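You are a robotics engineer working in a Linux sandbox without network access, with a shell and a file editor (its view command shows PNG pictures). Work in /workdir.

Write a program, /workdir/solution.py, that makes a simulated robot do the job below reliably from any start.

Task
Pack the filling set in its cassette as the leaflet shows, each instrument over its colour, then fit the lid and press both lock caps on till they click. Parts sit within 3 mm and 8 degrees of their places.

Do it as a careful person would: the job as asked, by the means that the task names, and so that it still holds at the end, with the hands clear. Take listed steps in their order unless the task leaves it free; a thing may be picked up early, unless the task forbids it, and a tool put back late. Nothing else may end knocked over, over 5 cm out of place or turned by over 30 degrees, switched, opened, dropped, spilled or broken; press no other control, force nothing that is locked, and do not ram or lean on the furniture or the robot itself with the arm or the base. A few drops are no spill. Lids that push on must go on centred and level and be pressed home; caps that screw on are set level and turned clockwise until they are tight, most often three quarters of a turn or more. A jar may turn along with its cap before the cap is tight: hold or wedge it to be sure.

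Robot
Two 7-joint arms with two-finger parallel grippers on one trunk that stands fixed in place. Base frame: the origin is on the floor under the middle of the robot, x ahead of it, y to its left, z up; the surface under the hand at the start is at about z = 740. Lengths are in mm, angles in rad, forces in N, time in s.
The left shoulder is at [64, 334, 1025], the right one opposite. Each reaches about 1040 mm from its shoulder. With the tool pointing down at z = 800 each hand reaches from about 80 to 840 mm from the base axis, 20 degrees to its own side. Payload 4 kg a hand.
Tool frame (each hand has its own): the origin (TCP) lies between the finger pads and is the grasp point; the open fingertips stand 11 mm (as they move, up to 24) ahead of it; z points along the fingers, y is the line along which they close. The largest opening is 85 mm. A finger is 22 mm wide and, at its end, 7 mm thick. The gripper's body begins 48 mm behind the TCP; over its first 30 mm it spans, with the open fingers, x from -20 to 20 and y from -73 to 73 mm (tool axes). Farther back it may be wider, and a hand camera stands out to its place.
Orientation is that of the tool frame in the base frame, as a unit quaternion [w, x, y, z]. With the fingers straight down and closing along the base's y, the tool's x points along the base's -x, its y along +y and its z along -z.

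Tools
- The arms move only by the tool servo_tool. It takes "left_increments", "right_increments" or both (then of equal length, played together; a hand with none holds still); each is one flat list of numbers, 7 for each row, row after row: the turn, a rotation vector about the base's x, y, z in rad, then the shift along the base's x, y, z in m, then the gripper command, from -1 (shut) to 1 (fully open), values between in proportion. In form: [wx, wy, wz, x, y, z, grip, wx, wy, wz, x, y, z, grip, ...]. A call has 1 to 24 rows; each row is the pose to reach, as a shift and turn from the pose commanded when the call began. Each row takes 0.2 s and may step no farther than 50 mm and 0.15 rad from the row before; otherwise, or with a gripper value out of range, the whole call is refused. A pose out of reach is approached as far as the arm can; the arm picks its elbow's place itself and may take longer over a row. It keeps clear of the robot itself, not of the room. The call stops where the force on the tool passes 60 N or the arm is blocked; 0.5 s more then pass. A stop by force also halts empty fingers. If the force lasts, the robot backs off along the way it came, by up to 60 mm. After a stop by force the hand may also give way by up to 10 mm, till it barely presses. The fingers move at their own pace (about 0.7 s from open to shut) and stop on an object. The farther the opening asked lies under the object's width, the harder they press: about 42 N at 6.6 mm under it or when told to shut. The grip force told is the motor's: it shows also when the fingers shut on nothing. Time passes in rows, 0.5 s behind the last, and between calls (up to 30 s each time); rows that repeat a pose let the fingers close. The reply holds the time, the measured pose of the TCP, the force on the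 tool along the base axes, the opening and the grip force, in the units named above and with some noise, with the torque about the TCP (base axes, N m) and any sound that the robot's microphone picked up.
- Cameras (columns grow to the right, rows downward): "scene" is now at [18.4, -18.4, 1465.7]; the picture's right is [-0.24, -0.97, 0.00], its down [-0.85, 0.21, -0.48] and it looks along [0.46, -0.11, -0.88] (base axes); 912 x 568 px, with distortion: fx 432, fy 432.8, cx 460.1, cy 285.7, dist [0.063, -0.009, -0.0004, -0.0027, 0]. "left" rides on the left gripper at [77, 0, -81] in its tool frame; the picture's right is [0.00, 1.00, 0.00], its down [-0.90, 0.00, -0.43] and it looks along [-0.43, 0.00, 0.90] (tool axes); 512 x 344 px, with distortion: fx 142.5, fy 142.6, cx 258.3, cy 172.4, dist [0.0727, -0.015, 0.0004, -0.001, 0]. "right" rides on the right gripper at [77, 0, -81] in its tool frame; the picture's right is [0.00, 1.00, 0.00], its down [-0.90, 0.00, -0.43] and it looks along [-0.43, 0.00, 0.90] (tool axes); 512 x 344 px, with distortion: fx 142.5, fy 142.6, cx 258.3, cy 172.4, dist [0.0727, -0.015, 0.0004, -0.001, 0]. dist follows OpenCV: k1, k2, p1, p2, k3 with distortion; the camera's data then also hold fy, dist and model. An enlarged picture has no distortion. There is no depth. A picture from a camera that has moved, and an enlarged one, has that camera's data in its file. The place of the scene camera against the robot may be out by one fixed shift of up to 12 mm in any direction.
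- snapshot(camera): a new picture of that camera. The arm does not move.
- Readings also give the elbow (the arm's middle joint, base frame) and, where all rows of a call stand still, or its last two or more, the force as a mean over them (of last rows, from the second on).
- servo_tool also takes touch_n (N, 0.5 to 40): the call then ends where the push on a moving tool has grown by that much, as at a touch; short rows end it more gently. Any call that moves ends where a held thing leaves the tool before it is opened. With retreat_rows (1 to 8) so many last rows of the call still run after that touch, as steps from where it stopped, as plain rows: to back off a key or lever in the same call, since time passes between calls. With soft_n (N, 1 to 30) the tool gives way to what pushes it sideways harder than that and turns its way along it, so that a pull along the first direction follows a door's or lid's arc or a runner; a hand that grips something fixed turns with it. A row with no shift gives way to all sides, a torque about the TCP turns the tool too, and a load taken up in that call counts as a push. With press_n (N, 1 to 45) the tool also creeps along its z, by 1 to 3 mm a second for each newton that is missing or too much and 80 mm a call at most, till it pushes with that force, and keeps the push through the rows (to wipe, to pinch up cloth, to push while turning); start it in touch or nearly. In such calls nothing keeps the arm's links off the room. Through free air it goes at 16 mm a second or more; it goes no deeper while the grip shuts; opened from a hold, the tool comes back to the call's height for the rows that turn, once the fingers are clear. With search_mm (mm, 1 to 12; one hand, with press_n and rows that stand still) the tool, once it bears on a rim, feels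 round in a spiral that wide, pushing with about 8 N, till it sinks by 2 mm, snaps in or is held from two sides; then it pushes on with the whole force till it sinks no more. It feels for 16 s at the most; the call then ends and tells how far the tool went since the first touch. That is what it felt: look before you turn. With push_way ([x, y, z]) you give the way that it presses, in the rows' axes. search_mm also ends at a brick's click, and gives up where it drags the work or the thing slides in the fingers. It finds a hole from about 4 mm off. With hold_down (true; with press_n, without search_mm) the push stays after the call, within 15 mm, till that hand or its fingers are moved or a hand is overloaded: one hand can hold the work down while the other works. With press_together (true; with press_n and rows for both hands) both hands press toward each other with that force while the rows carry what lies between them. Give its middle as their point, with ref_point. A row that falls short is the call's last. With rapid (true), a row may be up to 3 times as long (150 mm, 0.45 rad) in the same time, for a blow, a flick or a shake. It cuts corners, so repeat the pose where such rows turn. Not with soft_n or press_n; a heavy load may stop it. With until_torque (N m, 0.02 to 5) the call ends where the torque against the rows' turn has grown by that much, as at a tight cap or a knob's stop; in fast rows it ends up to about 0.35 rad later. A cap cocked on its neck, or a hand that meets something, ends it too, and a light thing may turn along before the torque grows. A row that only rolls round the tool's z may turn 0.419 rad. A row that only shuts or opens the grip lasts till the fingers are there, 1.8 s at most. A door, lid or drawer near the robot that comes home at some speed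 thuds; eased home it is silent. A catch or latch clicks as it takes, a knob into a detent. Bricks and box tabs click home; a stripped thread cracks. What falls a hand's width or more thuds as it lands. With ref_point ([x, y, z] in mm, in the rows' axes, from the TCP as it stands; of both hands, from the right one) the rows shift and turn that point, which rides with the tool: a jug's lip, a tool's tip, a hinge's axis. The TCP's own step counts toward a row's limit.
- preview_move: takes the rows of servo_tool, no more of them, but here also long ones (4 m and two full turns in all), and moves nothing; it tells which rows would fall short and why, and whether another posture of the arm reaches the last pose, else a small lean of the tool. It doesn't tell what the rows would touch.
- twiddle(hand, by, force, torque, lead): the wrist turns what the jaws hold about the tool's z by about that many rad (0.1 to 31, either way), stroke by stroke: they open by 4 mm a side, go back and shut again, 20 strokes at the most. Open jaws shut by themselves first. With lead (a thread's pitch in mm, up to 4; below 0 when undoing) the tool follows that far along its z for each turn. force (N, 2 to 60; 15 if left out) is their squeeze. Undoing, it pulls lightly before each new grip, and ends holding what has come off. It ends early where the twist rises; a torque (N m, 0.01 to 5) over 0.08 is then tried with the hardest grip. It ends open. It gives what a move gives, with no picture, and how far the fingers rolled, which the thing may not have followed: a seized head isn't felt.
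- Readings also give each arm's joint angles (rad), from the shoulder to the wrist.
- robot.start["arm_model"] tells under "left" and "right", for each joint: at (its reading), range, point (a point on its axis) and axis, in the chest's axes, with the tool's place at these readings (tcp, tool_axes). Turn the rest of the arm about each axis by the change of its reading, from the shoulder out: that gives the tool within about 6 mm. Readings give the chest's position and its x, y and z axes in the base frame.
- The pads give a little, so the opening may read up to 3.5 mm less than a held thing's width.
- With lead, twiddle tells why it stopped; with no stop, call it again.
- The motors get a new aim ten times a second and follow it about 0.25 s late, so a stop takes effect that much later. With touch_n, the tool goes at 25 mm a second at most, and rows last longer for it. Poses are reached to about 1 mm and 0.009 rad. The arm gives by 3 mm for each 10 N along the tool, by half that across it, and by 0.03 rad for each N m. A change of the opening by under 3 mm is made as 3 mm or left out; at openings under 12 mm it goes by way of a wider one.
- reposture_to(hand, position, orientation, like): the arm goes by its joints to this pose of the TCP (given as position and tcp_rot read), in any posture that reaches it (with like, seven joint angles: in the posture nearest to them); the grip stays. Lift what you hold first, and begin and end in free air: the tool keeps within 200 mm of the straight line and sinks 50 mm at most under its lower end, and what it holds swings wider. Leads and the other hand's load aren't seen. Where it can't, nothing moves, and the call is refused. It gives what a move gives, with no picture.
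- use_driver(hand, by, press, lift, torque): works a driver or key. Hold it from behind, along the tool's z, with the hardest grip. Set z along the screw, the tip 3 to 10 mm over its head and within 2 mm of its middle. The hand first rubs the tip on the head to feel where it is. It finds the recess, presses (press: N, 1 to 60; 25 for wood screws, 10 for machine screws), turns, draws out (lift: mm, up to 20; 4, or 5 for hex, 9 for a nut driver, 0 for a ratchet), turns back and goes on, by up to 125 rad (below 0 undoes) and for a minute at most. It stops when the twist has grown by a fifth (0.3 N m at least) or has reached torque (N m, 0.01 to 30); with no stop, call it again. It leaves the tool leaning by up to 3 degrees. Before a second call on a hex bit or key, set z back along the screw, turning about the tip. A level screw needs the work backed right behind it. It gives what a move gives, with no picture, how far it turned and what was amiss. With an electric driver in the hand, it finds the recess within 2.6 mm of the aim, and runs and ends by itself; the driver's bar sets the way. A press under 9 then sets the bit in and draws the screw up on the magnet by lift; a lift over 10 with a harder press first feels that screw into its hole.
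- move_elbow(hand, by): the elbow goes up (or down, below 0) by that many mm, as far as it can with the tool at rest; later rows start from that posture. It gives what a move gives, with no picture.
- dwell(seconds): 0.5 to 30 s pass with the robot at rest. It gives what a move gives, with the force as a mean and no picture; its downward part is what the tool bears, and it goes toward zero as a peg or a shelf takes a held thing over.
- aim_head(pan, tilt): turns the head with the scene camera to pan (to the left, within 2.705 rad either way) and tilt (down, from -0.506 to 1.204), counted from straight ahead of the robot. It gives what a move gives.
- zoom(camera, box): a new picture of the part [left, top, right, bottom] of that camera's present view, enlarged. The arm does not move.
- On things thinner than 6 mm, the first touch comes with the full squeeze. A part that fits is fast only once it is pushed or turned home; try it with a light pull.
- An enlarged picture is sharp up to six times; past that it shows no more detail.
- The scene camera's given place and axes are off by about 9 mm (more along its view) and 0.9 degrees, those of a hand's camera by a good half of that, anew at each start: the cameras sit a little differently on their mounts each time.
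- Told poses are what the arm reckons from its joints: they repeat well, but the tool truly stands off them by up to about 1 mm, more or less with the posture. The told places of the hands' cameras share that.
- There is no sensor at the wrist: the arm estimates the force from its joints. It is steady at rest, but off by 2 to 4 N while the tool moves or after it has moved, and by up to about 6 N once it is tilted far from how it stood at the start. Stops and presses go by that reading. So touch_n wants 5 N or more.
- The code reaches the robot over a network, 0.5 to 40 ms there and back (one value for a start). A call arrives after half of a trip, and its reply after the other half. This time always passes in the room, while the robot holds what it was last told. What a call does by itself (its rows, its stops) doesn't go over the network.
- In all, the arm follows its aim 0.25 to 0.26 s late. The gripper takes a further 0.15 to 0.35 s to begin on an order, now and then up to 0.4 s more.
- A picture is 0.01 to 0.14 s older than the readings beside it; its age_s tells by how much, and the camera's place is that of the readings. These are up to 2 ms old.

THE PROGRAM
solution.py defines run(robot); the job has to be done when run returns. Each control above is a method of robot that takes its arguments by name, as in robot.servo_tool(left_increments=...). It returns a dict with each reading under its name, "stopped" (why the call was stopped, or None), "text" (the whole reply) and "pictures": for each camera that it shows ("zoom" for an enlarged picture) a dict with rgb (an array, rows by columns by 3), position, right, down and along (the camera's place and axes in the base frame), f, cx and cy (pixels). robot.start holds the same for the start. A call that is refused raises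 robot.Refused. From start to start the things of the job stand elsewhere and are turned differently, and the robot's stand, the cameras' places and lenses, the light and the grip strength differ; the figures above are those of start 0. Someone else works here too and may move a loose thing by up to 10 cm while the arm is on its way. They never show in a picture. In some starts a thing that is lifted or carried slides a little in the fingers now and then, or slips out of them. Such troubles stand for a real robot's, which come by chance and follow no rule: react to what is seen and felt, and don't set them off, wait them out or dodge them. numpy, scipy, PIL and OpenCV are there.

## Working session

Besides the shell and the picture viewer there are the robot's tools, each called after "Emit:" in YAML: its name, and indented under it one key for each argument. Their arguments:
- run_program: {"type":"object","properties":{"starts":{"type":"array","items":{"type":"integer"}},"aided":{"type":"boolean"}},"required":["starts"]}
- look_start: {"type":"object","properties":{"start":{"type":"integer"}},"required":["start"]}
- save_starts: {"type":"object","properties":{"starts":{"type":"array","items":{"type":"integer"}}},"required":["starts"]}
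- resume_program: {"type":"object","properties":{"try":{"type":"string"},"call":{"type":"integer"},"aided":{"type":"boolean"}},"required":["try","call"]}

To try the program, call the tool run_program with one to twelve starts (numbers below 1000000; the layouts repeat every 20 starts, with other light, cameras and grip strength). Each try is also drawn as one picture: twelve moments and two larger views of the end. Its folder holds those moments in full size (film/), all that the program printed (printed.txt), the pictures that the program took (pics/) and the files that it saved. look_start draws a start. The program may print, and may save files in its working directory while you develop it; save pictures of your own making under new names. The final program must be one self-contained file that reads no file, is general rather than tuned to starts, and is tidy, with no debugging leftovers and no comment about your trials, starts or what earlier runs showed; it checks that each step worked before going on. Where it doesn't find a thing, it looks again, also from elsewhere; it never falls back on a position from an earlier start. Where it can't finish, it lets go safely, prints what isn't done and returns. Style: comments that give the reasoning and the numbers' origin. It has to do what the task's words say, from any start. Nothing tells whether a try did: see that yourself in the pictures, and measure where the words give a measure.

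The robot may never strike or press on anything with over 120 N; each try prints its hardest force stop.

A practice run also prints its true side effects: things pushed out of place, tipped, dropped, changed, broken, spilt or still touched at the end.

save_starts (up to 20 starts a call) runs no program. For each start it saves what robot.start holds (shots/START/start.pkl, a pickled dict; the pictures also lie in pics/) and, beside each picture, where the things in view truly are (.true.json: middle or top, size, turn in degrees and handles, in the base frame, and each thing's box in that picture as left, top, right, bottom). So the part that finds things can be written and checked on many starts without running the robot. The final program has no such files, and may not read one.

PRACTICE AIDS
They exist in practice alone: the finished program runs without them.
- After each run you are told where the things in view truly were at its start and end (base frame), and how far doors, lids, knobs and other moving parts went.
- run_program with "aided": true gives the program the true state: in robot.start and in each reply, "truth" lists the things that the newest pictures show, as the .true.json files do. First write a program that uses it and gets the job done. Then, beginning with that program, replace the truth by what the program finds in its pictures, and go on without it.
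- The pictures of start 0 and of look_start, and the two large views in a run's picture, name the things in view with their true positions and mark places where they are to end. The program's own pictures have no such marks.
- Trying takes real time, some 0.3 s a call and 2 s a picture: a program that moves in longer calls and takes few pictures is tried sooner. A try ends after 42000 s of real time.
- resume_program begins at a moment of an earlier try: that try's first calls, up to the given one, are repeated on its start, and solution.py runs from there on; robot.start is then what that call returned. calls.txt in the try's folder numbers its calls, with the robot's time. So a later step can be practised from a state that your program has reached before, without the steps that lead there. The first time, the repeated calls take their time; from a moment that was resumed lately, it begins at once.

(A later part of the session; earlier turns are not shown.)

View /tmp/a.png

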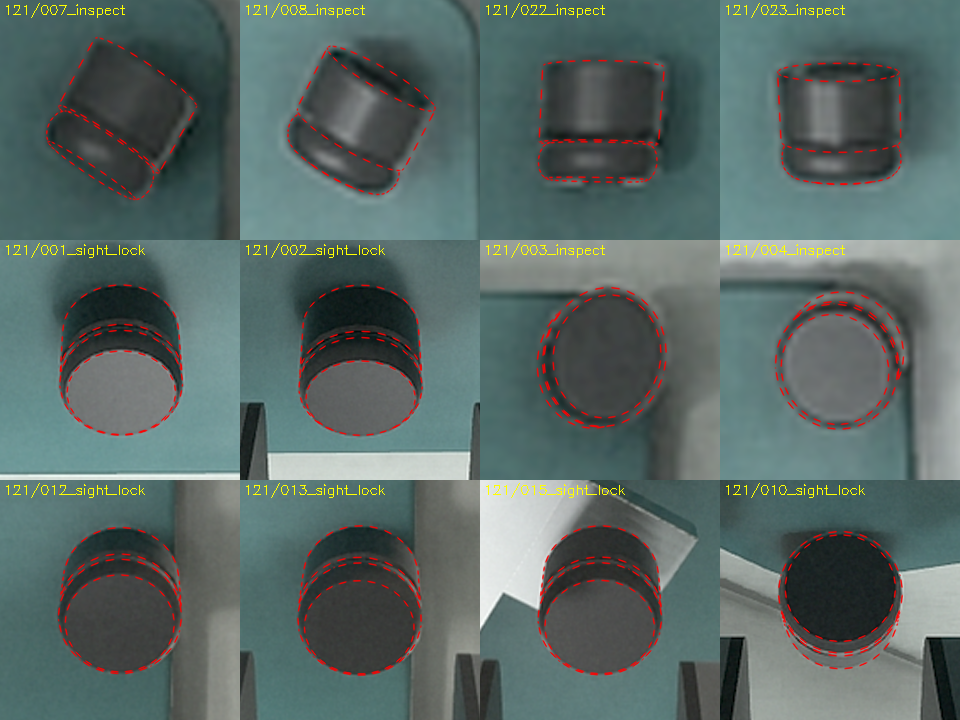

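```bash
cd /workdir; cat build.sh; wc -l src/*; cat src/1_geometry.py src/2_parts.py
```

```text
#!/bin/bash
# ./build.sh [final]   env: DROP="rack instr" STATE=runs/../state_N.pkl SEED=n EXTRA=dev/x.py
cd /workdir; cat src/[0-9]_*.py > solution.py
if [ "$1" != final ]; then
  python - >> solution.py <<P
import zlib,base64
s="$STATE"
print("\n_DROP=%r; _SEED=%s; _STATE=%r"%("$DROP".split(),"${SEED:-0}",base64.b64encode(zlib.compress(open(s,'rb').read())).decode() if s else ''))
P
  cat dev/harness.py $EXTRA >> solution.py
fi
python -m py_compile solution.py && rm -rf __pycache__
  221 src/1_geometry.py
  189 src/2_parts.py
  371 src/3_vision.py
  208 src/4_arm.py
   90 src/5_plan.py
  336 src/6_job.py
 1415 total
"""Pack the filling set in its cassette, fit the lid and press on both lock caps.

Every part has a small model made of convex solids. The hand cameras find a part by the edges of its
model, and the same solids tell the planner where the fingers have room.

Lengths are in mm and angles in degrees. Poses are 4 x 4 matrices in the cassette's frame: its origin is
on the board under the cassette's middle, x points away from the robot and z up. Each arm keeps its own
measure of that frame, so that the errors of its joints cancel between what it sees and what it does.
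"""
import itertools
from collections import defaultdict, namedtuple
from dataclasses import dataclass
from functools import cached_property, lru_cache

import cv2
import numpy as np
from scipy.spatial import ConvexHull, KDTree
from scipy.spatial.transform import Rotation

X, Y, Z = np.eye(3)
SAME = np.eye(4)


# ---------------------------------------------------------------- poses

def shift(*offset):
    pose = np.eye(4)
    pose[:3, 3] = np.ravel(offset)
    return pose


def turn(axis, degrees):
    pose = np.eye(4)
    pose[:3, :3] = cv2.Rodrigues(np.radians(degrees) * np.asarray(axis, float))[0]
    return pose


def inverse(pose):
    return np.linalg.inv(pose)


def apply(pose, points):
    return np.asarray(points, float) @ pose[:3, :3].T + pose[:3, 3]


def nudged(pose, change):
    """The pose after a shift (first three numbers) and a turn about its origin (last three)."""
    moved = turn(change[3:], 1) @ pose
    moved[:3, 3] = pose[:3, 3] + change[:3]
    return moved


def rotation_between(first, second):
    """The rotation vector, in degrees, that takes the first pose's axes to the second's."""
    return Rotation.from_matrix(second[:3, :3] @ first[:3, :3].T).as_rotvec(degrees=True)


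def distance(first, second):
    return np.linalg.norm(first[:3, 3] - second[:3, 3])


def angle(first, second):
    """The angle between two directions."""
    return np.degrees(np.arctan2(np.linalg.norm(np.cross(first, second)), np.dot(first, second)))


def wrapped(degrees):
    return (degrees + 180) % 360 - 180


def yaw(pose):
    """The turn about the vertical of a pose whose y axis is about level."""
    return np.degrees(np.arctan2(-pose[0, 1], pose[1, 1]))


DOWN = turn(Y, 180)  # the tool pointing down, its camera on the robot's side


def heading(tool):
    """How far the tool is turned about the vertical from DOWN, whatever its lean."""
    _, _, z, w = Rotation.from_matrix((tool @ DOWN.T)[:3, :3]).as_quat()
    return np.degrees(2 * np.arctan2(z, w))


# ---------------------------------------------------------------- shapes

def rectangle(x, y, length, width):
    return np.array([[-1, -1], [1, -1], [1, 1], [-1, 1]]) * [length / 2, width / 2] + [x, y]


def circle(radius, x=0.0, y=0.0):
    around = np.radians(np.arange(0, 360, 15))
    return radius * np.c_[np.cos(around), np.sin(around)] + [x, y]


def level(outline, *heights):
    """A flat outline at each of these heights: one gives a marking, two the corners of a prism."""
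    return np.vstack([np.c_[outline, np.full(len(outline), z)] for z in heights])


def box(xs, ys, zs):
    return np.array(list(itertools.product(xs, ys, zs)), float)


MARKING, SLOT = -1, -2  # the owners of edges that belong to no solid


class Shape:
    """Convex solids and flat outlines on top of them, with points spread along all their edges.

    Slots are outlines, going counter-clockwise, that are darker inside. That tells their two sides apart.
    """

    def __init__(self, solids, markings=(), slots=(), pitch=3.0):
        self.corners = np.vstack(solids)
        self.middle = (solids[0].min(axis=0) + solids[0].max(axis=0)) / 2
        self.radius = np.linalg.norm(self.corners - self.middle, axis=1).max()
        self.planes, edges = [], []
        for index, corners in enumerate(solids):
            hull = ConvexHull(corners)
            self.planes.append(np.unique(hull.equations.round(6), axis=0))
            normals = hull.equations[:, :3]
            for face, neighbours in enumerate(hull.neighbors):
                for opposite, other in enumerate(neighbours):
                    if other > face and normals[face] @ normals[other] < 0.9999:
                        ends = corners[np.delete(hull.simplices[face], opposite)]
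                        edges.append((*ends, normals[face], normals[other], index))
        for kind, outlines in ((MARKING, markings), (SLOT, slots)):
            for outline in outlines:
                edges += [(a, b, Z, Z, kind) for a, b in zip(outline, np.roll(outline, 1, axis=0))]

        start, end, face_a, face_b, owner = map(np.array, zip(*edges))
        length = np.linalg.norm(end - start, axis=1)
        count = np.ceil(length / pitch).astype(int)
        edge = np.repeat(np.arange(len(edges)), count)
        share = np.concatenate([(np.arange(n) + 0.5) / n for n in count])
        self.points = start[edge] + share[:, None] * (end - start)[edge]
        self.tangents = ((end - start) / length[:, None])[edge]
        self.lengths = (length / count)[edge]
        self.faces = face_a[edge], face_b[edge]
        self.owner = owner[edge]
        self.core = self.middle + 0.6 * (self.points[self.owner == 0] - self.middle)  # well inside the body
        # The facets of a round side (15 degrees apart) show as an edge only on the silhouette.
        self.crease = ((np.sum(face_a * face_b, axis=1) < 0.9) | (owner < 0))[edge]

    def gap(self, points):
        """About how far the nearest of these points is from the solids; below 0 is inside."""
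        return min((points @ p[:, :3].T + p[:, 3]).max(axis=1).min(initial=np.inf) for p in self.planes)

    def hides(self, points, eye, grow=0.0, owner=None):
        """Which points the solids, grown by that much, hide from the eye."""
        hidden = np.zeros(len(points), bool)
        for index, planes in enumerate(self.planes):
            at_point = points @ planes[:, :3].T + planes[:, 3] - grow
            at_eye = planes[:, :3] @ eye + planes[:, 3] - grow
            crossing = at_point / (at_point - at_eye + 1e-9)
            enter = np.where(at_point > 0, np.where(at_eye < 0, crossing, 2), 0).max(axis=1)
            leave = np.where((at_point <= 0) & (at_eye > 0), crossing, 1).min(axis=1)
            hidden |= (enter < leave) & (True if owner is None else owner != index)
        return hidden

    def seen_from(self, eye):
        """The indices of the edge points that show from this place in the shape's own frame."""
        front_a, front_b = (np.sum(face * (eye - self.points), axis=1) > 0 for face in self.faces)
        index = np.flatnonzero((front_a != front_b) | (front_a & self.crease))
        lifted = self.points[index] + 0.2 * Z * (self.owner[index, None] < 0)
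        return index[~self.hides(lifted, eye, 0.05, self.owner[index])]


def clearance(shape, pose, things):
    """The gap between a shape and the nearest of these things, up to 5 mm."""
    least = 5.0
    own = apply(pose, np.vstack([shape.corners, shape.points]))
    low, high = own.min(axis=0) - least, own.max(axis=0) + least
    for thing, place in things:
        corners = apply(place, thing.corners)
        lower, upper = corners.min(axis=0) - 5, corners.max(axis=0) + 5
        if np.all((lower < high) & (upper > low)):
            points = apply(place, thing.points)
            points = points[np.all((points > low) & (points < high), axis=1)]
            inside = own[np.all((own > lower) & (own < upper), axis=1)]
            least = min(least, shape.gap(apply(inverse(pose), points)), thing.gap(apply(inverse(place), inside)))
    return least


# ---------------------------------------------------------------- the gripper
# Sizes beyond those of the data sheet were measured in the hand cameras' pictures.

CAMERA = shift(77, 0, -81)  # in the tool frame
WRIST = np.array([0, 0, -309.5])  # the point where the three wrist axes meet, in the tool frame


def fingertip(opening):
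    """How far the fingertips stand ahead of the TCP: each finger swings on a link 57.5 long."""
    return np.sqrt(57.5 ** 2 - (opening / 2 - 5.6) ** 2) - 33


def pads(opening):
    """The two finger pads: 22 wide, 6.5 thick and 37.5 long, with corners of radius 3.5 at the tip."""
    tip, inner = fingertip(opening), opening / 2
    profile = ((11, 37.5), (11, 3.5), (10.5, 1.75), (9.25, 0.5), (7.5, 0))
    pad = np.vstack([box((-x, x), (inner, inner + 6.5), [tip - back]) for x, back in profile])
    return [pad, pad * [1, -1, 1]]


@lru_cache(maxsize=None)
def gripper(opening, with_camera=True):
    tip, inner = fingertip(opening), opening / 2
    link = np.vstack([box((-6.4, 6.4), (inner + 6, inner + 11.9), [tip - 4.6]),
                      box((-6.4, 6.4), (inner + 6, inner + 13.8), [tip - 9.6]),
                      box((-6.4, 6.4), (inner + 6, inner + 15), [tip - 37])])
    knuckle = np.vstack([box((-11, 11), (inner + 2, inner + 15), [tip - 37]),
                         box((-19, 19), (inner, inner + 25), [tip - 52]),
                         box((-20, 20), (inner / 3, min(inner + 55, 73)), [-62])])
    body = level(circle(46), -72, -200)
    camera = box((40, 94), (-48, 48), (-78, -120))
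    mirror = [1, -1, 1]
    solids = [*pads(opening), link, link * mirror, knuckle, knuckle * mirror, body]
    return Shape(solids + [camera] * with_camera, pitch=50)


# ---------------------------------------------------------------- the set
# Sizes were measured in the hand cameras' pictures, and the seats read from the leaflet. A part's own
# frame has its origin under its middle, and x along its length.

FLOOR, RIM, PIN_Y, TABLE = 2.5, 30.0, 111.0, -10.0
COLOURS = ("red", "orange", "yellow", "green", "blue", "purple")
FIELD_X = -75 + 24 * np.arange(6)


def over_cassette(places):
    return np.all(np.abs(places) < [95, 100], axis=-1)


def cassette_shape():
    solids = [box((-93, 93), (-98, 98), (0, FLOOR))]
    for side in (1, -1):
        solids += [box((side * 92.5, side * 95), (-100, 100), (0, RIM)),
                   box((-95, 95), (side * 97.5, side * 100), (0, RIM)),
                   box((-12, 12), (side * 99, side * 122), (RIM - 2.5, RIM)),
                   np.vstack([level(circle(4, 0, side * PIN_Y), RIM, 39),
                              level(circle(2.2, 0, side * PIN_Y), 42)])]
    fields = [level(rectangle(x, 0, 16, 56), FLOOR) for x in FIELD_X]
    slots = [level(rectangle(x, side * y, 21.7, 3.7), FLOOR)
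             for x in (-70, -35, 0, 35) for y in (60, 72, 84) for side in (1, -1)]
    return Shape(solids, fields, slots, pitch=7)


def rack_shape():
    solids = [box((-72.9, 72.9), (-6, 6), (0, 8))]
    for x in (-48, -24, 0, 24, 48):
        solids.append(np.vstack([level(rectangle(x, 0, 13.8, 12), 7, 16), level(rectangle(x, 0, 9.8, 12), 19)]))
    for side in (1, -1):
        solids.append(np.vstack([box((side * 65.1, side * 73), (-6, 6), (0, 16)),
                                 box((side * 67.1, side * 73), (-6, 6), [19])]))
    return Shape(solids)


def instrument_shape(colour):
    """The handle's middle is the origin; the only tip of a single-ended instrument is at +x."""
    solids = [np.vstack([level(circle(4.8), -51, 51), level(circle(3), -57, 57)]), level(circle(1), 56, 65)]
    if colour in ("green", "blue", "purple"):
        solids.append(level(circle(1), -56, -65))
    solids = [corners[:, [2, 0, 1]] for corners in solids]
    if colour == "red":
        solids.append(level(circle(9.5, 74), -1, 1))
    return Shape(solids)


def holder_shape():
    sides, top = rectangle(0, 0, 40, 15.5), rectangle(0, 0, 38, 14.5)
    ends, top_ends = rectangle(0, 0, 37.5, 18), rectangle(0, 0, 36.5, 16)
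    block = np.vstack([level(np.vstack([sides, ends]), 0, 13), level(np.vstack([top, top_ends]), 14)])
    burs = [np.vstack([level(circle(0.8, x), 13), level(circle(1.3, x), 22), [[x, 0, 25]]]) for x in range(-14, 15, 7)]
    return Shape([block, *burs], pitch=2)


def lid_shape():
    solids = [box((-100, 100), (-95, 95), (0, 3)), box((-27, 27), (-6, 6), (2, 21)),
              box((99, 122), (-12, 12), (0, 3)), box((-99, -122), (-12, 12), (0, 3))]
    slots = [level(rectangle(x, side * y, 3.8, 22), 3) for x in range(-84, 85, 12) for y in (14, 42, 70)
             for side in (1, -1) if y > 14 or abs(x) >= 48]
    return Shape(solids, slots=slots, pitch=11)


def pot_shape():
    foot = np.vstack([level(circle(9 + 2 * np.sin(t)), 2 - 2 * np.cos(t)) for t in np.linspace(0, np.pi, 9)])
    return Shape([level(circle(11), 4.2, 24), foot], slots=[level(circle(8.5), 24)])


CASSETTE, RACK, HOLDER, LID, POT = cassette_shape(), rack_shape(), holder_shape(), lid_shape(), pot_shape()
CARD = Shape([box((-18, 18), (-0.9, 0.9), (0, 24))], pitch=2)
CAP = Shape([np.vstack([level(circle(9), 0, 14), level(circle(8), 15)])])

# What stays on the board when the card and the instruments are gone, in their frames.
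CARD_STAND = Shape([box((-23, 23), (-5, 5), (0, 8))])
CRADLE = Shape([box((x - 4, x + 4), (-9, 9), (-13, 1)) for x in (-40, 40)])

# The low rims round the seats, taken as solid blocks.
RIMS = Shape([level(outline, FLOOR, 7) for outline in (
    rectangle(-15, -42, 150, 16), rectangle(-15, 42, 150, 16), rectangle(77, 56, 22, 44),
    rectangle(77, -6, 8, 44), circle(13, 77, -64))])

BOARD = np.array([[-218, -340], [102, 340]])  # two opposite corners
BENCH = np.array([[-272, -430], [120, 430]])  # the table, from its front edge to the leaflet
FURNITURE = Shape([box(*BOARD.T, (TABLE, 0)), box((BENCH[0, 0], 400), (-600, 600), (TABLE - 30, TABLE)),
                   np.vstack([box((118, 400), (-600, 600), [TABLE]), box((250, 400), (-600, 600), [255])])],
                  pitch=10)

Hold = namedtuple("Hold", "tool width penalty")  # the tool's pose in the part's frame


def holds(width, pinch, depths, leans=range(-30, 31, 10), rolls=(0,), about=0, penalty=0.0):
    """Ways to pinch a part at that point, the fingertips reaching past it by a depth (the best first).

    The pads stay flat on the part when the tool leans about the line along which they close.
    """
    return [Hold(shift(pinch) @ turn(Z, about) @ turn(X, roll) @ turn(Y, lean) @ turn(Z, flip) @ DOWN
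                 @ shift(0, 0, depth - fingertip(width)), width, penalty + depths.index(depth))
            for depth, lean, roll, flip in itertools.product(depths, leans, rolls, (0, 180))]


def lying(shape, turned):
    """The pose of a shape that is turned so and lowered onto a surface, with its middle over the origin."""
    pose = turned @ shift(-shape.middle)
    return shift(0, 0, -apply(pose, shape.corners)[:, 2].min()) @ pose


def tipped(shape, axis, degrees=90):
    return [lying(shape, turn(axis, way * degrees)) for way in (1, -1)]


@dataclass(eq=False)
class Part:
    name: str
    shape: Shape
    colour: str
    seat: np.ndarray
    holds: list
    rests: tuple = (SAME,)  # the ways in which it can lie on a flat surface
    props: tuple = ()  # the ways in which it may be propped at the start
    slants: tuple = ()  # the turns from a rest with which it may land on something after a fall
    spins: tuple = (0, 180)  # the turns about its own z that make no difference to the packing
    axis: np.ndarray = None  # about which it is round
    stand: Shape = None  # what holds it at the start
    leeway: float = 2.2  # how high it may be felt over its seat; caught on a rim it stands 3.3 or more
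    pose: np.ndarray = None
    home: np.ndarray = None  # its pose in its stand
    packed: bool = False

    def middle(self, pose):
        return apply(pose, self.shape.middle)

    def levelled(self, pose):
        """The same pose of a round part, rolled about its axis till its y is level."""
        if self.axis is None:
            return pose
        up = Z @ pose[:3, :3]
        if self.axis is X:
            return pose @ turn(X, -np.degrees(np.arctan2(up[1], up[2])))
        return pose @ turn(Z, 180 + np.degrees(np.arctan2(up[1], up[0])) if up[2] < 0.999 else -yaw(pose))

    def unspun(self, pose, like):
        """The same pose of a round part, rolled about its axis till it is nearest to the other one."""
        if self.axis is None:
            return pose
        return pose @ turn(self.axis, rotation_between(pose, like) @ pose[:3, :3] @ self.axis)

    def apart(self, first, second):
        """How far two poses of the part differ, in mm and in degrees."""
        if self.axis is None:
            turned = min(np.linalg.norm(rotation_between(first @ turn(Z, spin), second)) for spin in self.spins)
        else:
            turned = angle(first[:3, :3] @ self.axis, second[:3, :3] @ self.axis)
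        return np.linalg.norm(self.middle(first) - self.middle(second)), turned


def filling_set():
    """The parts in the leaflet's order. The instruments and the card keep the way round that they have."""
    along_y, any_spin, steep, rolls = turn(Z, -90), range(0, 360, 30), range(-90, 91, 15), (-23, -11, 0, 11, 23)
    lengthwise = [turn(Y, degrees) for degrees in (-21, -14, -7, 7, 14, 21)]
    all_round = [turn(apply(turn(Z, way), Y), degrees) for way in range(0, 360, 45) for degrees in (7, 14)]

    # A rack on its side is stood up by three of its teeth, with a corner of each pad in a notch.
    ways = (holds(12, 14 * Z, [6]) + holds(19, 9.5 * Z, [4], [0], (-90, 90))
            + holds(61.8, 1.4 * Z, [-10.5], (-45, 45), about=90))
    racks = [Part("notched rack", RACK, "grey", shift(-15, y, FLOOR), ways, [SAME, *tipped(RACK, X)],
                  slants=[*lengthwise, turn(X, 30), turn(X, -30)]) for y in (-42, 42)]

    # An instrument that has fallen may be free only near one end.
    ways = holds(9, 0 * X, [5], (-15, 0, 15), rolls) + holds(9, 0 * X, [3], (-15, 0, 15), rolls, penalty=3)
    ways += [hold for x in (-40, -20, 20, 40) for hold in holds(9, x * X, [3], [0], rolls, penalty=5)]
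    instruments = [Part(colour + " instrument", instrument_shape(colour), colour, shift(x, 0, 15.5) @ along_y, ways,
                        [shift(0, 0, 4.7)], [shift(0, 0, 13)], lengthwise, [0], X, CRADLE, leeway=6)
                   for colour, x in zip(COLOURS, FIELD_X)]

    card = Part("card", CARD, "grey", shift(77, -6, FLOOR) @ along_y, holds(1.8, 21 * Z, [2.5]),
                spins=[0], stand=CARD_STAND)
    pot = Part("pot", POT, "grey", shift(77, -64, FLOOR), holds(22, 14 * Z, [5, 3], range(0, 181, 15)),
               [SAME, *tipped(POT, Y)], tipped(POT, Y, 32), (), any_spin, Z)  # propped on the board's edge
    holder = Part("bur holder", HOLDER, "pink", shift(77, 56, FLOOR) @ along_y,
                  holds(40, 11 * Z, [4, 1.5], steep, about=90) + holds(18, 11 * Z, [4, 1.5]),
                  [SAME, *tipped(HOLDER, X)])
    lid = Part("lid", LID, "grey", shift(0, 0, RIM) @ along_y, holds(12, 13 * Z, [7]), slants=all_round)
    caps = [Part("lock cap", CAP, "grey", shift(0, y, 35), holds(18, 9 * Z, [5, 3], range(0, 181, 15)),
                 [SAME, *tipped(CAP, Y)], spins=any_spin, axis=Z, leeway=5)  # it first rests on the pin's bead
            for y in (-PIN_Y, PIN_Y)]
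    return [*racks, *instruments, card, pot, holder], lid, caps
```

```bash
cd /workdir; cat src/3_vision.py
```

```text
# ---------------------------------------------------------------- seeing

# Colours as measured once the camera's cast is taken out: hues in degrees, and the board's red, green and blue.
HUES = {"red": 2, "orange": 26, "yellow": 47, "green": 132, "blue": 216, "purple": 267, "pink": 330}
TEAL = np.array([0.68, 1, 1])
FAINT = 0.02  # the slope of an edge that counts by half: a step of about 5 % in brightness
ON_A_SURFACE = np.diag([10, 10, 0, 0, 0, 10.0])[[0, 1, 5]]  # each row: a likely change of a pose
ANYHOW = np.diag([10, 10, 5, 8, 8, 10.0])
BETWEEN_PADS = np.diag([0.1, 1, 0.1, 0.3, 0.1, 0.1])  # in the tool's axes: the fingers may meet off the middle
PLACE_PITCH = 2.5
# Agreements: no wrong thing reaches the first, the right one reaches the second even in poor light, and a
# closer look adds up to the third.
GOOD, FAIR, DOUBT = 0.55, 0.42, 0.12

Edges = namedtuple("Edges", "points pixels normals weights merits share")
Fit = namedtuple("Fit", "agreement pose")  # the agreement with the pictures runs from 0 to 1


def best_of(fits):
    return max(fits, key=lambda fit: fit.agreement, default=Fit(0.0, None))


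def sample(image, pixels):
    """The image at these pixels (rows by columns by 2), interpolated."""
    return cv2.remap(image, pixels.astype(np.float32), None, cv2.INTER_LINEAR, borderMode=cv2.BORDER_REPLICATE)


def slopes(image):
    return [cv2.Scharr(image, cv2.CV_32F, dx, 1 - dx, scale=1 / 32) for dx in (1, 0)]


def edge_strength(products, nx, ny, faint):
    """From 0 to 1, how much the colour changes along the normal (nx, ny) and not along the edge."""
    xx, xy, yy = products
    squared = np.clip(nx * nx * xx + 2 * nx * ny * xy + ny * ny * yy, 0, xx + yy)
    across, along = np.sqrt(squared), np.sqrt(xx + yy - squared)
    contrast = np.maximum(across - 1.5 * along, 0)
    return contrast / (contrast + faint), across


def slope_products(gx, gy):
    return [np.einsum("...c,...c", a, b) for a, b in ((gx, gx), (gx, gy), (gy, gy))]


class View:
    """An enlarged, and so undistorted, picture of a hand camera."""

    def __init__(self, picture, frame, tool, opening, mount, cast):
        self.focal, self.centre = picture["f"], np.array([picture["cx"], picture["cy"]])
        self.rgb, self.size = picture["rgb"], np.array(picture["rgb"].shape[1::-1])
        self.tool, self.opening = tool, opening
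        told = shift(picture["position"])
        told[:3, :3] = Rotation.from_matrix(np.c_[picture["right"], picture["down"], picture["along"]]).as_matrix()
        self.in_tool = inverse(frame @ tool) @ told
        self.remount(mount)
        # On a logarithmic scale an edge is as strong in the arm's shadow as in full light. Colour counts
        # more than brightness, or the green and blue handles would fade into the teal board.
        tone = np.log(self.rgb.astype(np.float32) + 20)
        self.tone = tone + 1.5 * (tone - tone.mean(axis=2, keepdims=True))
        self.gx, self.gy = slopes(cv2.GaussianBlur(self.tone, (0, 0), 0.8))
        self.hsv = cv2.cvtColor(cv2.blur((self.rgb / cast).astype(np.float32), (3, 3)), cv2.COLOR_RGB2HSV)

    def remount(self, mount):
        """Correct the camera's told place by a shift and turn in the tool frame."""
        self.camera = self.tool @ nudged(self.in_tool, mount)
        self.eye = self.camera[:3, 3]

    def project(self, points):
        local = (points - self.eye) @ self.camera[:3, :3]
        return self.focal * local[..., :2] / np.maximum(local[..., 2:], 1) + self.centre

    def scale(self, point):
        """Pixels to the mm at that point."""
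        return self.focal / max((point - self.eye) @ self.camera[:3, 2], 1)

    @cached_property
    def clear(self):
        """A mask that is 1 where the fingers leave the view free, and 0 at the picture's rim."""
        u, v = np.meshgrid(*(np.linspace(0, n - 1, n // 4) for n in self.size))
        rays = np.c_[(np.c_[u.ravel(), v.ravel()] - self.centre) / self.focal, np.ones(u.size)]
        return cv2.resize(self.shows(apply(self.camera, 400 * rays)).reshape(u.shape).astype(np.uint8), self.size)

    def unexplained(self, things):
        """The clear mask, less the edges of things that are known."""
        mask = self.clear.copy()
        for shape, pose in things:
            index = shape.seen_from(apply(inverse(pose), self.eye))
            index = index[self.shows(apply(pose, shape.points[index]))]
            half = shape.tangents[index] * shape.lengths[index, None] / 2
            ends = self.project(apply(pose, shape.points[index, None] + np.stack([half, -half], axis=1)))
            cv2.polylines(mask, list(ends.round().astype(np.int32)), False, 0, 3)
        return mask

    def shows(self, points, others=()):
        """Which points are in the picture and hidden by neither the fingers nor the other things."""
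        pixels = self.project(points)
        shown = np.all((pixels > 3) & (pixels < self.size - 4), axis=1)
        for shape, pose in [(gripper(round(self.opening), False), self.tool), *others]:
            back = inverse(pose)
            shown[shown] = ~shape.hides(apply(back, points[shown]), apply(back, self.eye), 0.5)
        return shown

    def pick(self, image, points):
        """The image's values at these points, all of which are in the picture."""
        column, row = self.project(points).round().astype(int).T
        return image[row, column]

    def coloured(self, points, colour):
        """Which of these points have that colour. The board's saturation is 0.32, and pink pales in bright light."""
        hue, saturation, _ = self.pick(self.hsv, points).T
        if colour == "grey":
            return saturation < 0.22
        spread, least = (30, 0.08) if colour == "pink" else (12, 0.3)
        return (np.abs(wrapped(hue - HUES[colour])) < spread) & (saturation > least)

    def edges(self, shape, pose, reach, others=()):
        """Pair each visible edge point of the shape with an edge of the picture at most reach pixels off."""
        index = shape.seen_from(apply(inverse(pose), self.eye))
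        whole = shape.lengths[index].sum()
        index = index[self.shows(apply(pose, shape.points[index]), others)]
        if not len(index):
            return None
        points = shape.points[index]
        pixels = self.project(apply(pose, points))
        run = self.project(apply(pose, points + shape.tangents[index])) - pixels
        normals = run[:, ::-1] * [-1, 1] / (np.linalg.norm(run, axis=1, keepdims=True) + 1e-9)
        steps = np.arange(-np.ceil(reach) - 0.5, np.ceil(reach) + 0.6, 0.5)
        line = pixels[:, None] + steps[:, None] * normals[:, None]
        gx, gy, (nx, ny) = sample(self.gx, line), sample(self.gy, line), normals.T[..., None]
        strength, slope = edge_strength(slope_products(gx, gy), nx, ny, FAINT)
        strength *= (shape.owner[index, None] != SLOT) | (gx.sum(axis=2) * nx + gy.sum(axis=2) * ny < 0)
        before, here, after = slope[:, :-2], slope[:, 1:-1], slope[:, 2:]
        peaks = (here >= before) & (here > after)
        merit = peaks * strength[:, 1:-1] * np.exp(-(steps[1:-1] / reach) ** 2)
        best = np.arange(len(index)), merit.argmax(axis=1)
        vertex = 0.25 * (before - after)[best] / np.minimum((before - 2 * here + after)[best], -1e-9)
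        offsets = steps[1:-1][best[1]] + np.clip(vertex, -0.5, 0.5)
        weights = shape.lengths[index] * np.linalg.norm(run, axis=1) / self.scale(pose[:3, 3]) + 1e-9
        return Edges(points, pixels + offsets[:, None] * normals, normals, weights, merit[best],
                     shape.lengths[index].sum() / whole)

    def agreement(self, shape, pose, others):
        """How well the picture bears out the shape's edges, given that models and arms are good to 0.8 mm."""
        edges = self.edges(shape, pose, max(0.8 * self.scale(pose[:3, 3]), 1.5), others)
        # A sliver of a shape proves little, so less than a third of its edges counts in proportion.
        return np.average(edges.merits, weights=edges.weights) * min(1, 3 * edges.share) if edges else 0.0

    def misfit(self, edges, pose):
        """The weighted distances in pixels between a shape's edges and their partners."""
        apart = np.sum((self.project(apply(pose, edges.points)) - edges.pixels) * edges.normals, axis=1)
        return apart * np.sqrt(edges.weights * edges.merits)


def improved(residuals, values):
    """One Gauss-Newton step, on values that are scaled to be about 1."""
    now = residuals(values)
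    slope = np.array([residuals(values + step) - now for step in 1e-3 * np.eye(len(values))]).T / 1e-3
    return values - np.linalg.lstsq(slope, now, rcond=None)[0]


def refine(shape, start, views, others=(), freedom=ON_A_SURFACE, slack=1.5):
    """Fit a pose that is about slack mm off; the agreement is that of the worst view."""
    others = [(thing, place) for thing, place in others if distance(place, start) < thing.radius + shape.radius + 30]
    values, pose = np.zeros(len(freedom)), start
    for _ in range(25):
        reaches = [max(slack * view.scale(pose[:3, 3]), 1.5) for view in views]
        pairs = [(view, view.edges(shape, pose, reach, others)) for view, reach in zip(views, reaches)]
        if any(edges is None for _, edges in pairs):
            return Fit(0.0, start)

        def residuals(trial):
            moved = nudged(start, trial @ freedom)
            return np.concatenate([trial] + [view.misfit(edges, moved) for view, edges in pairs])

        values, last = improved(residuals, values), pose
        pose = nudged(start, values @ freedom)
        if np.abs(apply(pose - last, shape.corners)).max() < slack / 8 + 0.02:
            if max(reaches) == 1.5:
                break
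            slack /= 2
    return Fit(min(view.agreement(shape, pose, others) for view in views), pose)


def grid(xs, ys, pitch=PLACE_PITCH):
    """Places (x, y) within these limits."""
    return np.stack(np.meshgrid(np.arange(*xs, pitch), np.arange(*ys, pitch)), axis=-1).reshape(-1, 2)


def search(views, masks, shape, rest, places, turned, count, spread):
    """The likeliest poses of a shape near these places, scored; rest gives its height, tilt and rough heading.

    The pictures are redrawn as a map of the level of each edge. There perspective is gone, and one
    outline can be slid over all the places at once, as long as they are seen from about the same side.
    """
    middle = np.r_[places.mean(axis=0), rest[2, 3]]
    ray = np.mean([view.eye for view in views], axis=0) - middle
    radius = np.linalg.norm(apply(rest, shape.corners)[:, :2], axis=1).max()
    scale = min(view.scale(middle) for view in views)
    cell = max(1.2 / scale, radius / 70, 0.4)
    border = int(radius / cell) + 2
    low = places.min(axis=0) - spread
    inner = ((places.max(axis=0) + spread - low) / cell).astype(int) + 1
    xs, ys = (low[k] + cell * np.arange(-border, inner[k] + border) for k in (0, 1))
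    ground = np.stack(np.meshgrid(xs, ys, [0.0], indexing="ij"), axis=-1)[:, :, 0]
    tones = [cv2.GaussianBlur(view.tone, (0, 0), 0.6 * cell * scale) for view in views]

    @lru_cache(maxsize=None)
    def maps(height):
        """The strength of edges at this height, for each of eight directions."""
        across = np.radians(np.arange(90, 270, 22.5, np.float32))[:, None, None]
        strengths = []
        for view, tone, mask in zip(views, tones, masks):
            pixels = view.project(ground + height * Z)
            products = slope_products(*slopes(sample(tone, pixels))[::-1])
            strengths.append(edge_strength(products, np.cos(across), np.sin(across), 1.5 * FAINT)[0])
            strengths[-1][:, sample(mask, pixels) == 0] = 0.25  # neither for nor against
        return np.mean(strengths, axis=0)

    best, best_turn = np.zeros(inner, np.float32), np.zeros(inner)
    step = np.degrees(2 * cell / radius)
    for about in step * np.arange(-(turned // step), turned // step + 1):
        pose = turn(Z, about) @ rest
        index = shape.seen_from(apply(inverse(pose), ray + rest[2, 3] * Z))
        points, tangents = apply(pose, shape.points[index]), shape.tangents[index] @ pose[:3, :3].T
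        runs = (tangents - tangents[:, 2:] * ray / ray[2])[:, :2]  # how the edges run on the maps
        weights = shape.lengths[index] * np.linalg.norm(runs, axis=1)
        directions = np.round(np.degrees(np.arctan2(runs[:, 1], runs[:, 0])) / 22.5).astype(int) % 8
        cells, heights = np.round(points[:, :2] / cell).astype(int) + border, np.round(points[:, 2] / 1.5) * 1.5
        score = np.zeros(inner, np.float32)
        for (i, j), height, k, weight in zip(cells, heights, directions, weights / weights.sum()):
            cv2.scaleAdd(maps(height)[k, i:i + inner[0], j:j + inner[1]], weight, score, score)
        best_turn[score > best] = about
        best = np.maximum(best, score)

    allowed = np.zeros(inner, np.uint8)
    allowed[tuple(((places - low) / cell).astype(int).T)] = 1
    best *= cv2.dilate(allowed, np.ones((int(2 * spread / cell) | 1,) * 2, np.uint8))
    guesses = []
    while len(guesses) < count and best.max() > 0:
        i, j = np.unravel_index(best.argmax(), best.shape)
        guesses.append(Fit(best[i, j], shift(*(low + cell * np.array([i, j])), 0) @ turn(Z, best_turn[i, j]) @ rest))
        cv2.circle(best, (int(j), int(i)), int(min(radius / 4, 7) / cell), 0, -1)
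    return guesses


def search_near(view, mask, shape, pose, span, turned):
    rest = shift(*-pose[:2, 3], 0) @ pose
    return [guess.pose for guess in search([view], [mask], shape, rest, pose[None, :2, 3], turned, 2, span)]


def follow(shape, pose, view, others, span):
    """The best fit at the same height, within span mm and a few degrees of a pose.

    A rack that is out by one tooth fits nearly as well, so a far fit has to be clearly the better one.
    """
    guesses = search_near(view, view.unexplained(others), shape, pose, span, 4)
    fits = [refine(shape, guess, [view], others) for guess in [pose, *guesses]]
    return max(fits, key=lambda fit: fit.agreement - 0.1 * (distance(fit.pose, pose) > 10))


def best_first(fits):
    return sorted(fits, key=lambda fit: -fit.agreement)


def ranked(part, fits):
    """The best fit at each place, the best of them first."""
    kept = []
    for fit in best_first(fits):
        if all(part.apart(fit.pose, better.pose)[0] > 12 for better in kept):
            kept.append(fit)
    return kept


def borne(shape, pose, things):
    """Whether a shape rests on one of these things and isn't sunk into any. Rims and cradles are hollow."""
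    solid = [(thing, place) for thing, place in things if thing not in (RIMS, CRADLE)]
    return clearance(shape, shift(0, 0, -3) @ pose, things) < 0.5 and clearance(shape, pose, solid) > -2.5


def spot(part, views, others, surfaces):
    """Fits of a part anywhere in a pair of views, the best first; surfaces are pairs of a height and its places."""
    shape, masks = part.shape, [view.unexplained(others) for view in views]
    before = turn(Z, yaw(part.seat if part.pose is None else part.pose))

    def likeliest(grounds, rests):
        guesses = []
        for (height, places), rest in itertools.product(grounds, rests):
            rest = shift(0, 0, height) @ before @ rest
            turned = 0 if part.axis is Z and rest[2, 2] > 0.999 else 90
            middles = level(places, part.middle(rest)[2])
            for view in views:
                middles = middles[view.shows(middles)]
            middles = middles[np.any([view.coloured(middles, part.colour) for view in views], axis=0)]
            places = middles[views[0].shows(middles, others), :2]
            tiles = (places - places.min(axis=0, initial=np.inf)) // (80 + 3 * shape.radius)
            for tile in np.unique(tiles, axis=0):
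                guesses += search(views, masks, shape, rest, places[np.all(tiles == tile, axis=1)], turned, 4,
                                  max(PLACE_PITCH, shape.radius / 6))
        return best_first(guesses)[:24]

    def judged(fit, askew):
        """The fit, marked down where the part's body would be of the wrong colour, or couldn't rest like that."""
        core = apply(fit.pose, shape.core)
        right = np.concatenate([view.coloured(core[view.shows(core, others)], part.colour) for view in views])
        agreement = fit.agreement * min(1, 2 * right.sum() / max(len(right), 1))
        if (askew or over_cassette(fit.pose[:2, 3])) and not borne(shape, fit.pose, others):
            agreement -= 0.15
        # More freedom always fits a little better, and the more so the smaller the shape is.
        return Fit(agreement - askew * min(3.5 / shape.radius, 0.1), fit.pose)

    bare = [(top, places) for top, places in surfaces if top <= FLOOR]
    guesses = best_first(likeliest(surfaces, part.rests) + likeliest(bare, part.props))[:24]
    fits = [judged(refine(shape, guess.pose, views, others, slack=2), False) for guess in guesses]
    if best_of(fits).agreement < GOOD:
        guesses = ranked(part, fits)[:3]
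        if part.pose is not None:
            near = [(top, places[np.linalg.norm(places - part.pose[:2, 3], axis=1) < 90]) for top, places in surfaces]
            guesses += likeliest(near, [lying(shape, slant @ rest) for slant in part.slants for rest in part.rests])
        fits += [judged(refine(shape, guess.pose, views, others, ANYHOW, 3), True) for guess in guesses]
    return ranked(part, fits)


def as_held(part, hold, view):
    """The hold, corrected by how the part shows between the fingers."""
    expected, axes = view.tool @ inverse(hold.tool), np.kron(np.eye(2), view.tool[:3, :3].T)
    fit = refine(part.shape, expected, [view], (), BETWEEN_PADS @ axes)
    return hold._replace(tool=inverse(part.unspun(fit.pose, expected)) @ view.tool)


def find_cassette(view, near, span, turned):
    """The cassette in the view of a camera that isn't calibrated yet, and may misjudge heights by 16 mm."""
    guesses = [guess for rise in (-16, -8, 0, 8, 16)
               for guess in search_near(view, view.clear, CASSETTE, shift(0, 0, rise) @ near, span, turned)]
    fit = best_of(refine(CASSETTE, guess, [view], (), ANYHOW, 4) for guess in guesses)
    return fit.pose if fit.agreement > 0.62 else None  # a fit that is out by one row of slots stays below


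def colour_cast(views):
    """The cast of a camera and the light, from the strip of bare board on the cassette's right."""
    strip = level(grid((-140, 100), (-170, -105)), 0)
    return np.median(np.vstack([view.pick(view.rgb, strip[view.shows(strip)]) for view in views]), axis=0) / TEAL


def calibrate(views):
    """The error of a hand camera's told mount, and the cassette's pose, from views of the cassette.

    Views from several sides fix everything but the camera's height on the tool, which looks the same as
    the cassette's height. So the frame's height has to be right already.
    """
    pairs = [(view, find_cassette(view, SAME, 25, 4)) for view in views]
    pairs = [(view, view.edges(CASSETTE, seen, 1.5)) for view, seen in pairs if seen is not None]
    if len(pairs) < 3:
        return None

    def unpacked(values):
        for view in views:
            view.remount(values[:6])
        return nudged(SAME, values[6:] @ ON_A_SURFACE)

    def residuals(values):
        pose = unpacked(values)
        return np.concatenate([values / 10] + [view.misfit(edges, pose) for view, edges in pairs])

    values = np.zeros(9)
    for _ in range(4):
        values = improved(residuals, improved(residuals, values))
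        pose = unpacked(values)
        pairs = [(view, view.edges(CASSETTE, pose, 2)) for view, _ in pairs]
    return values[:6], pose
```

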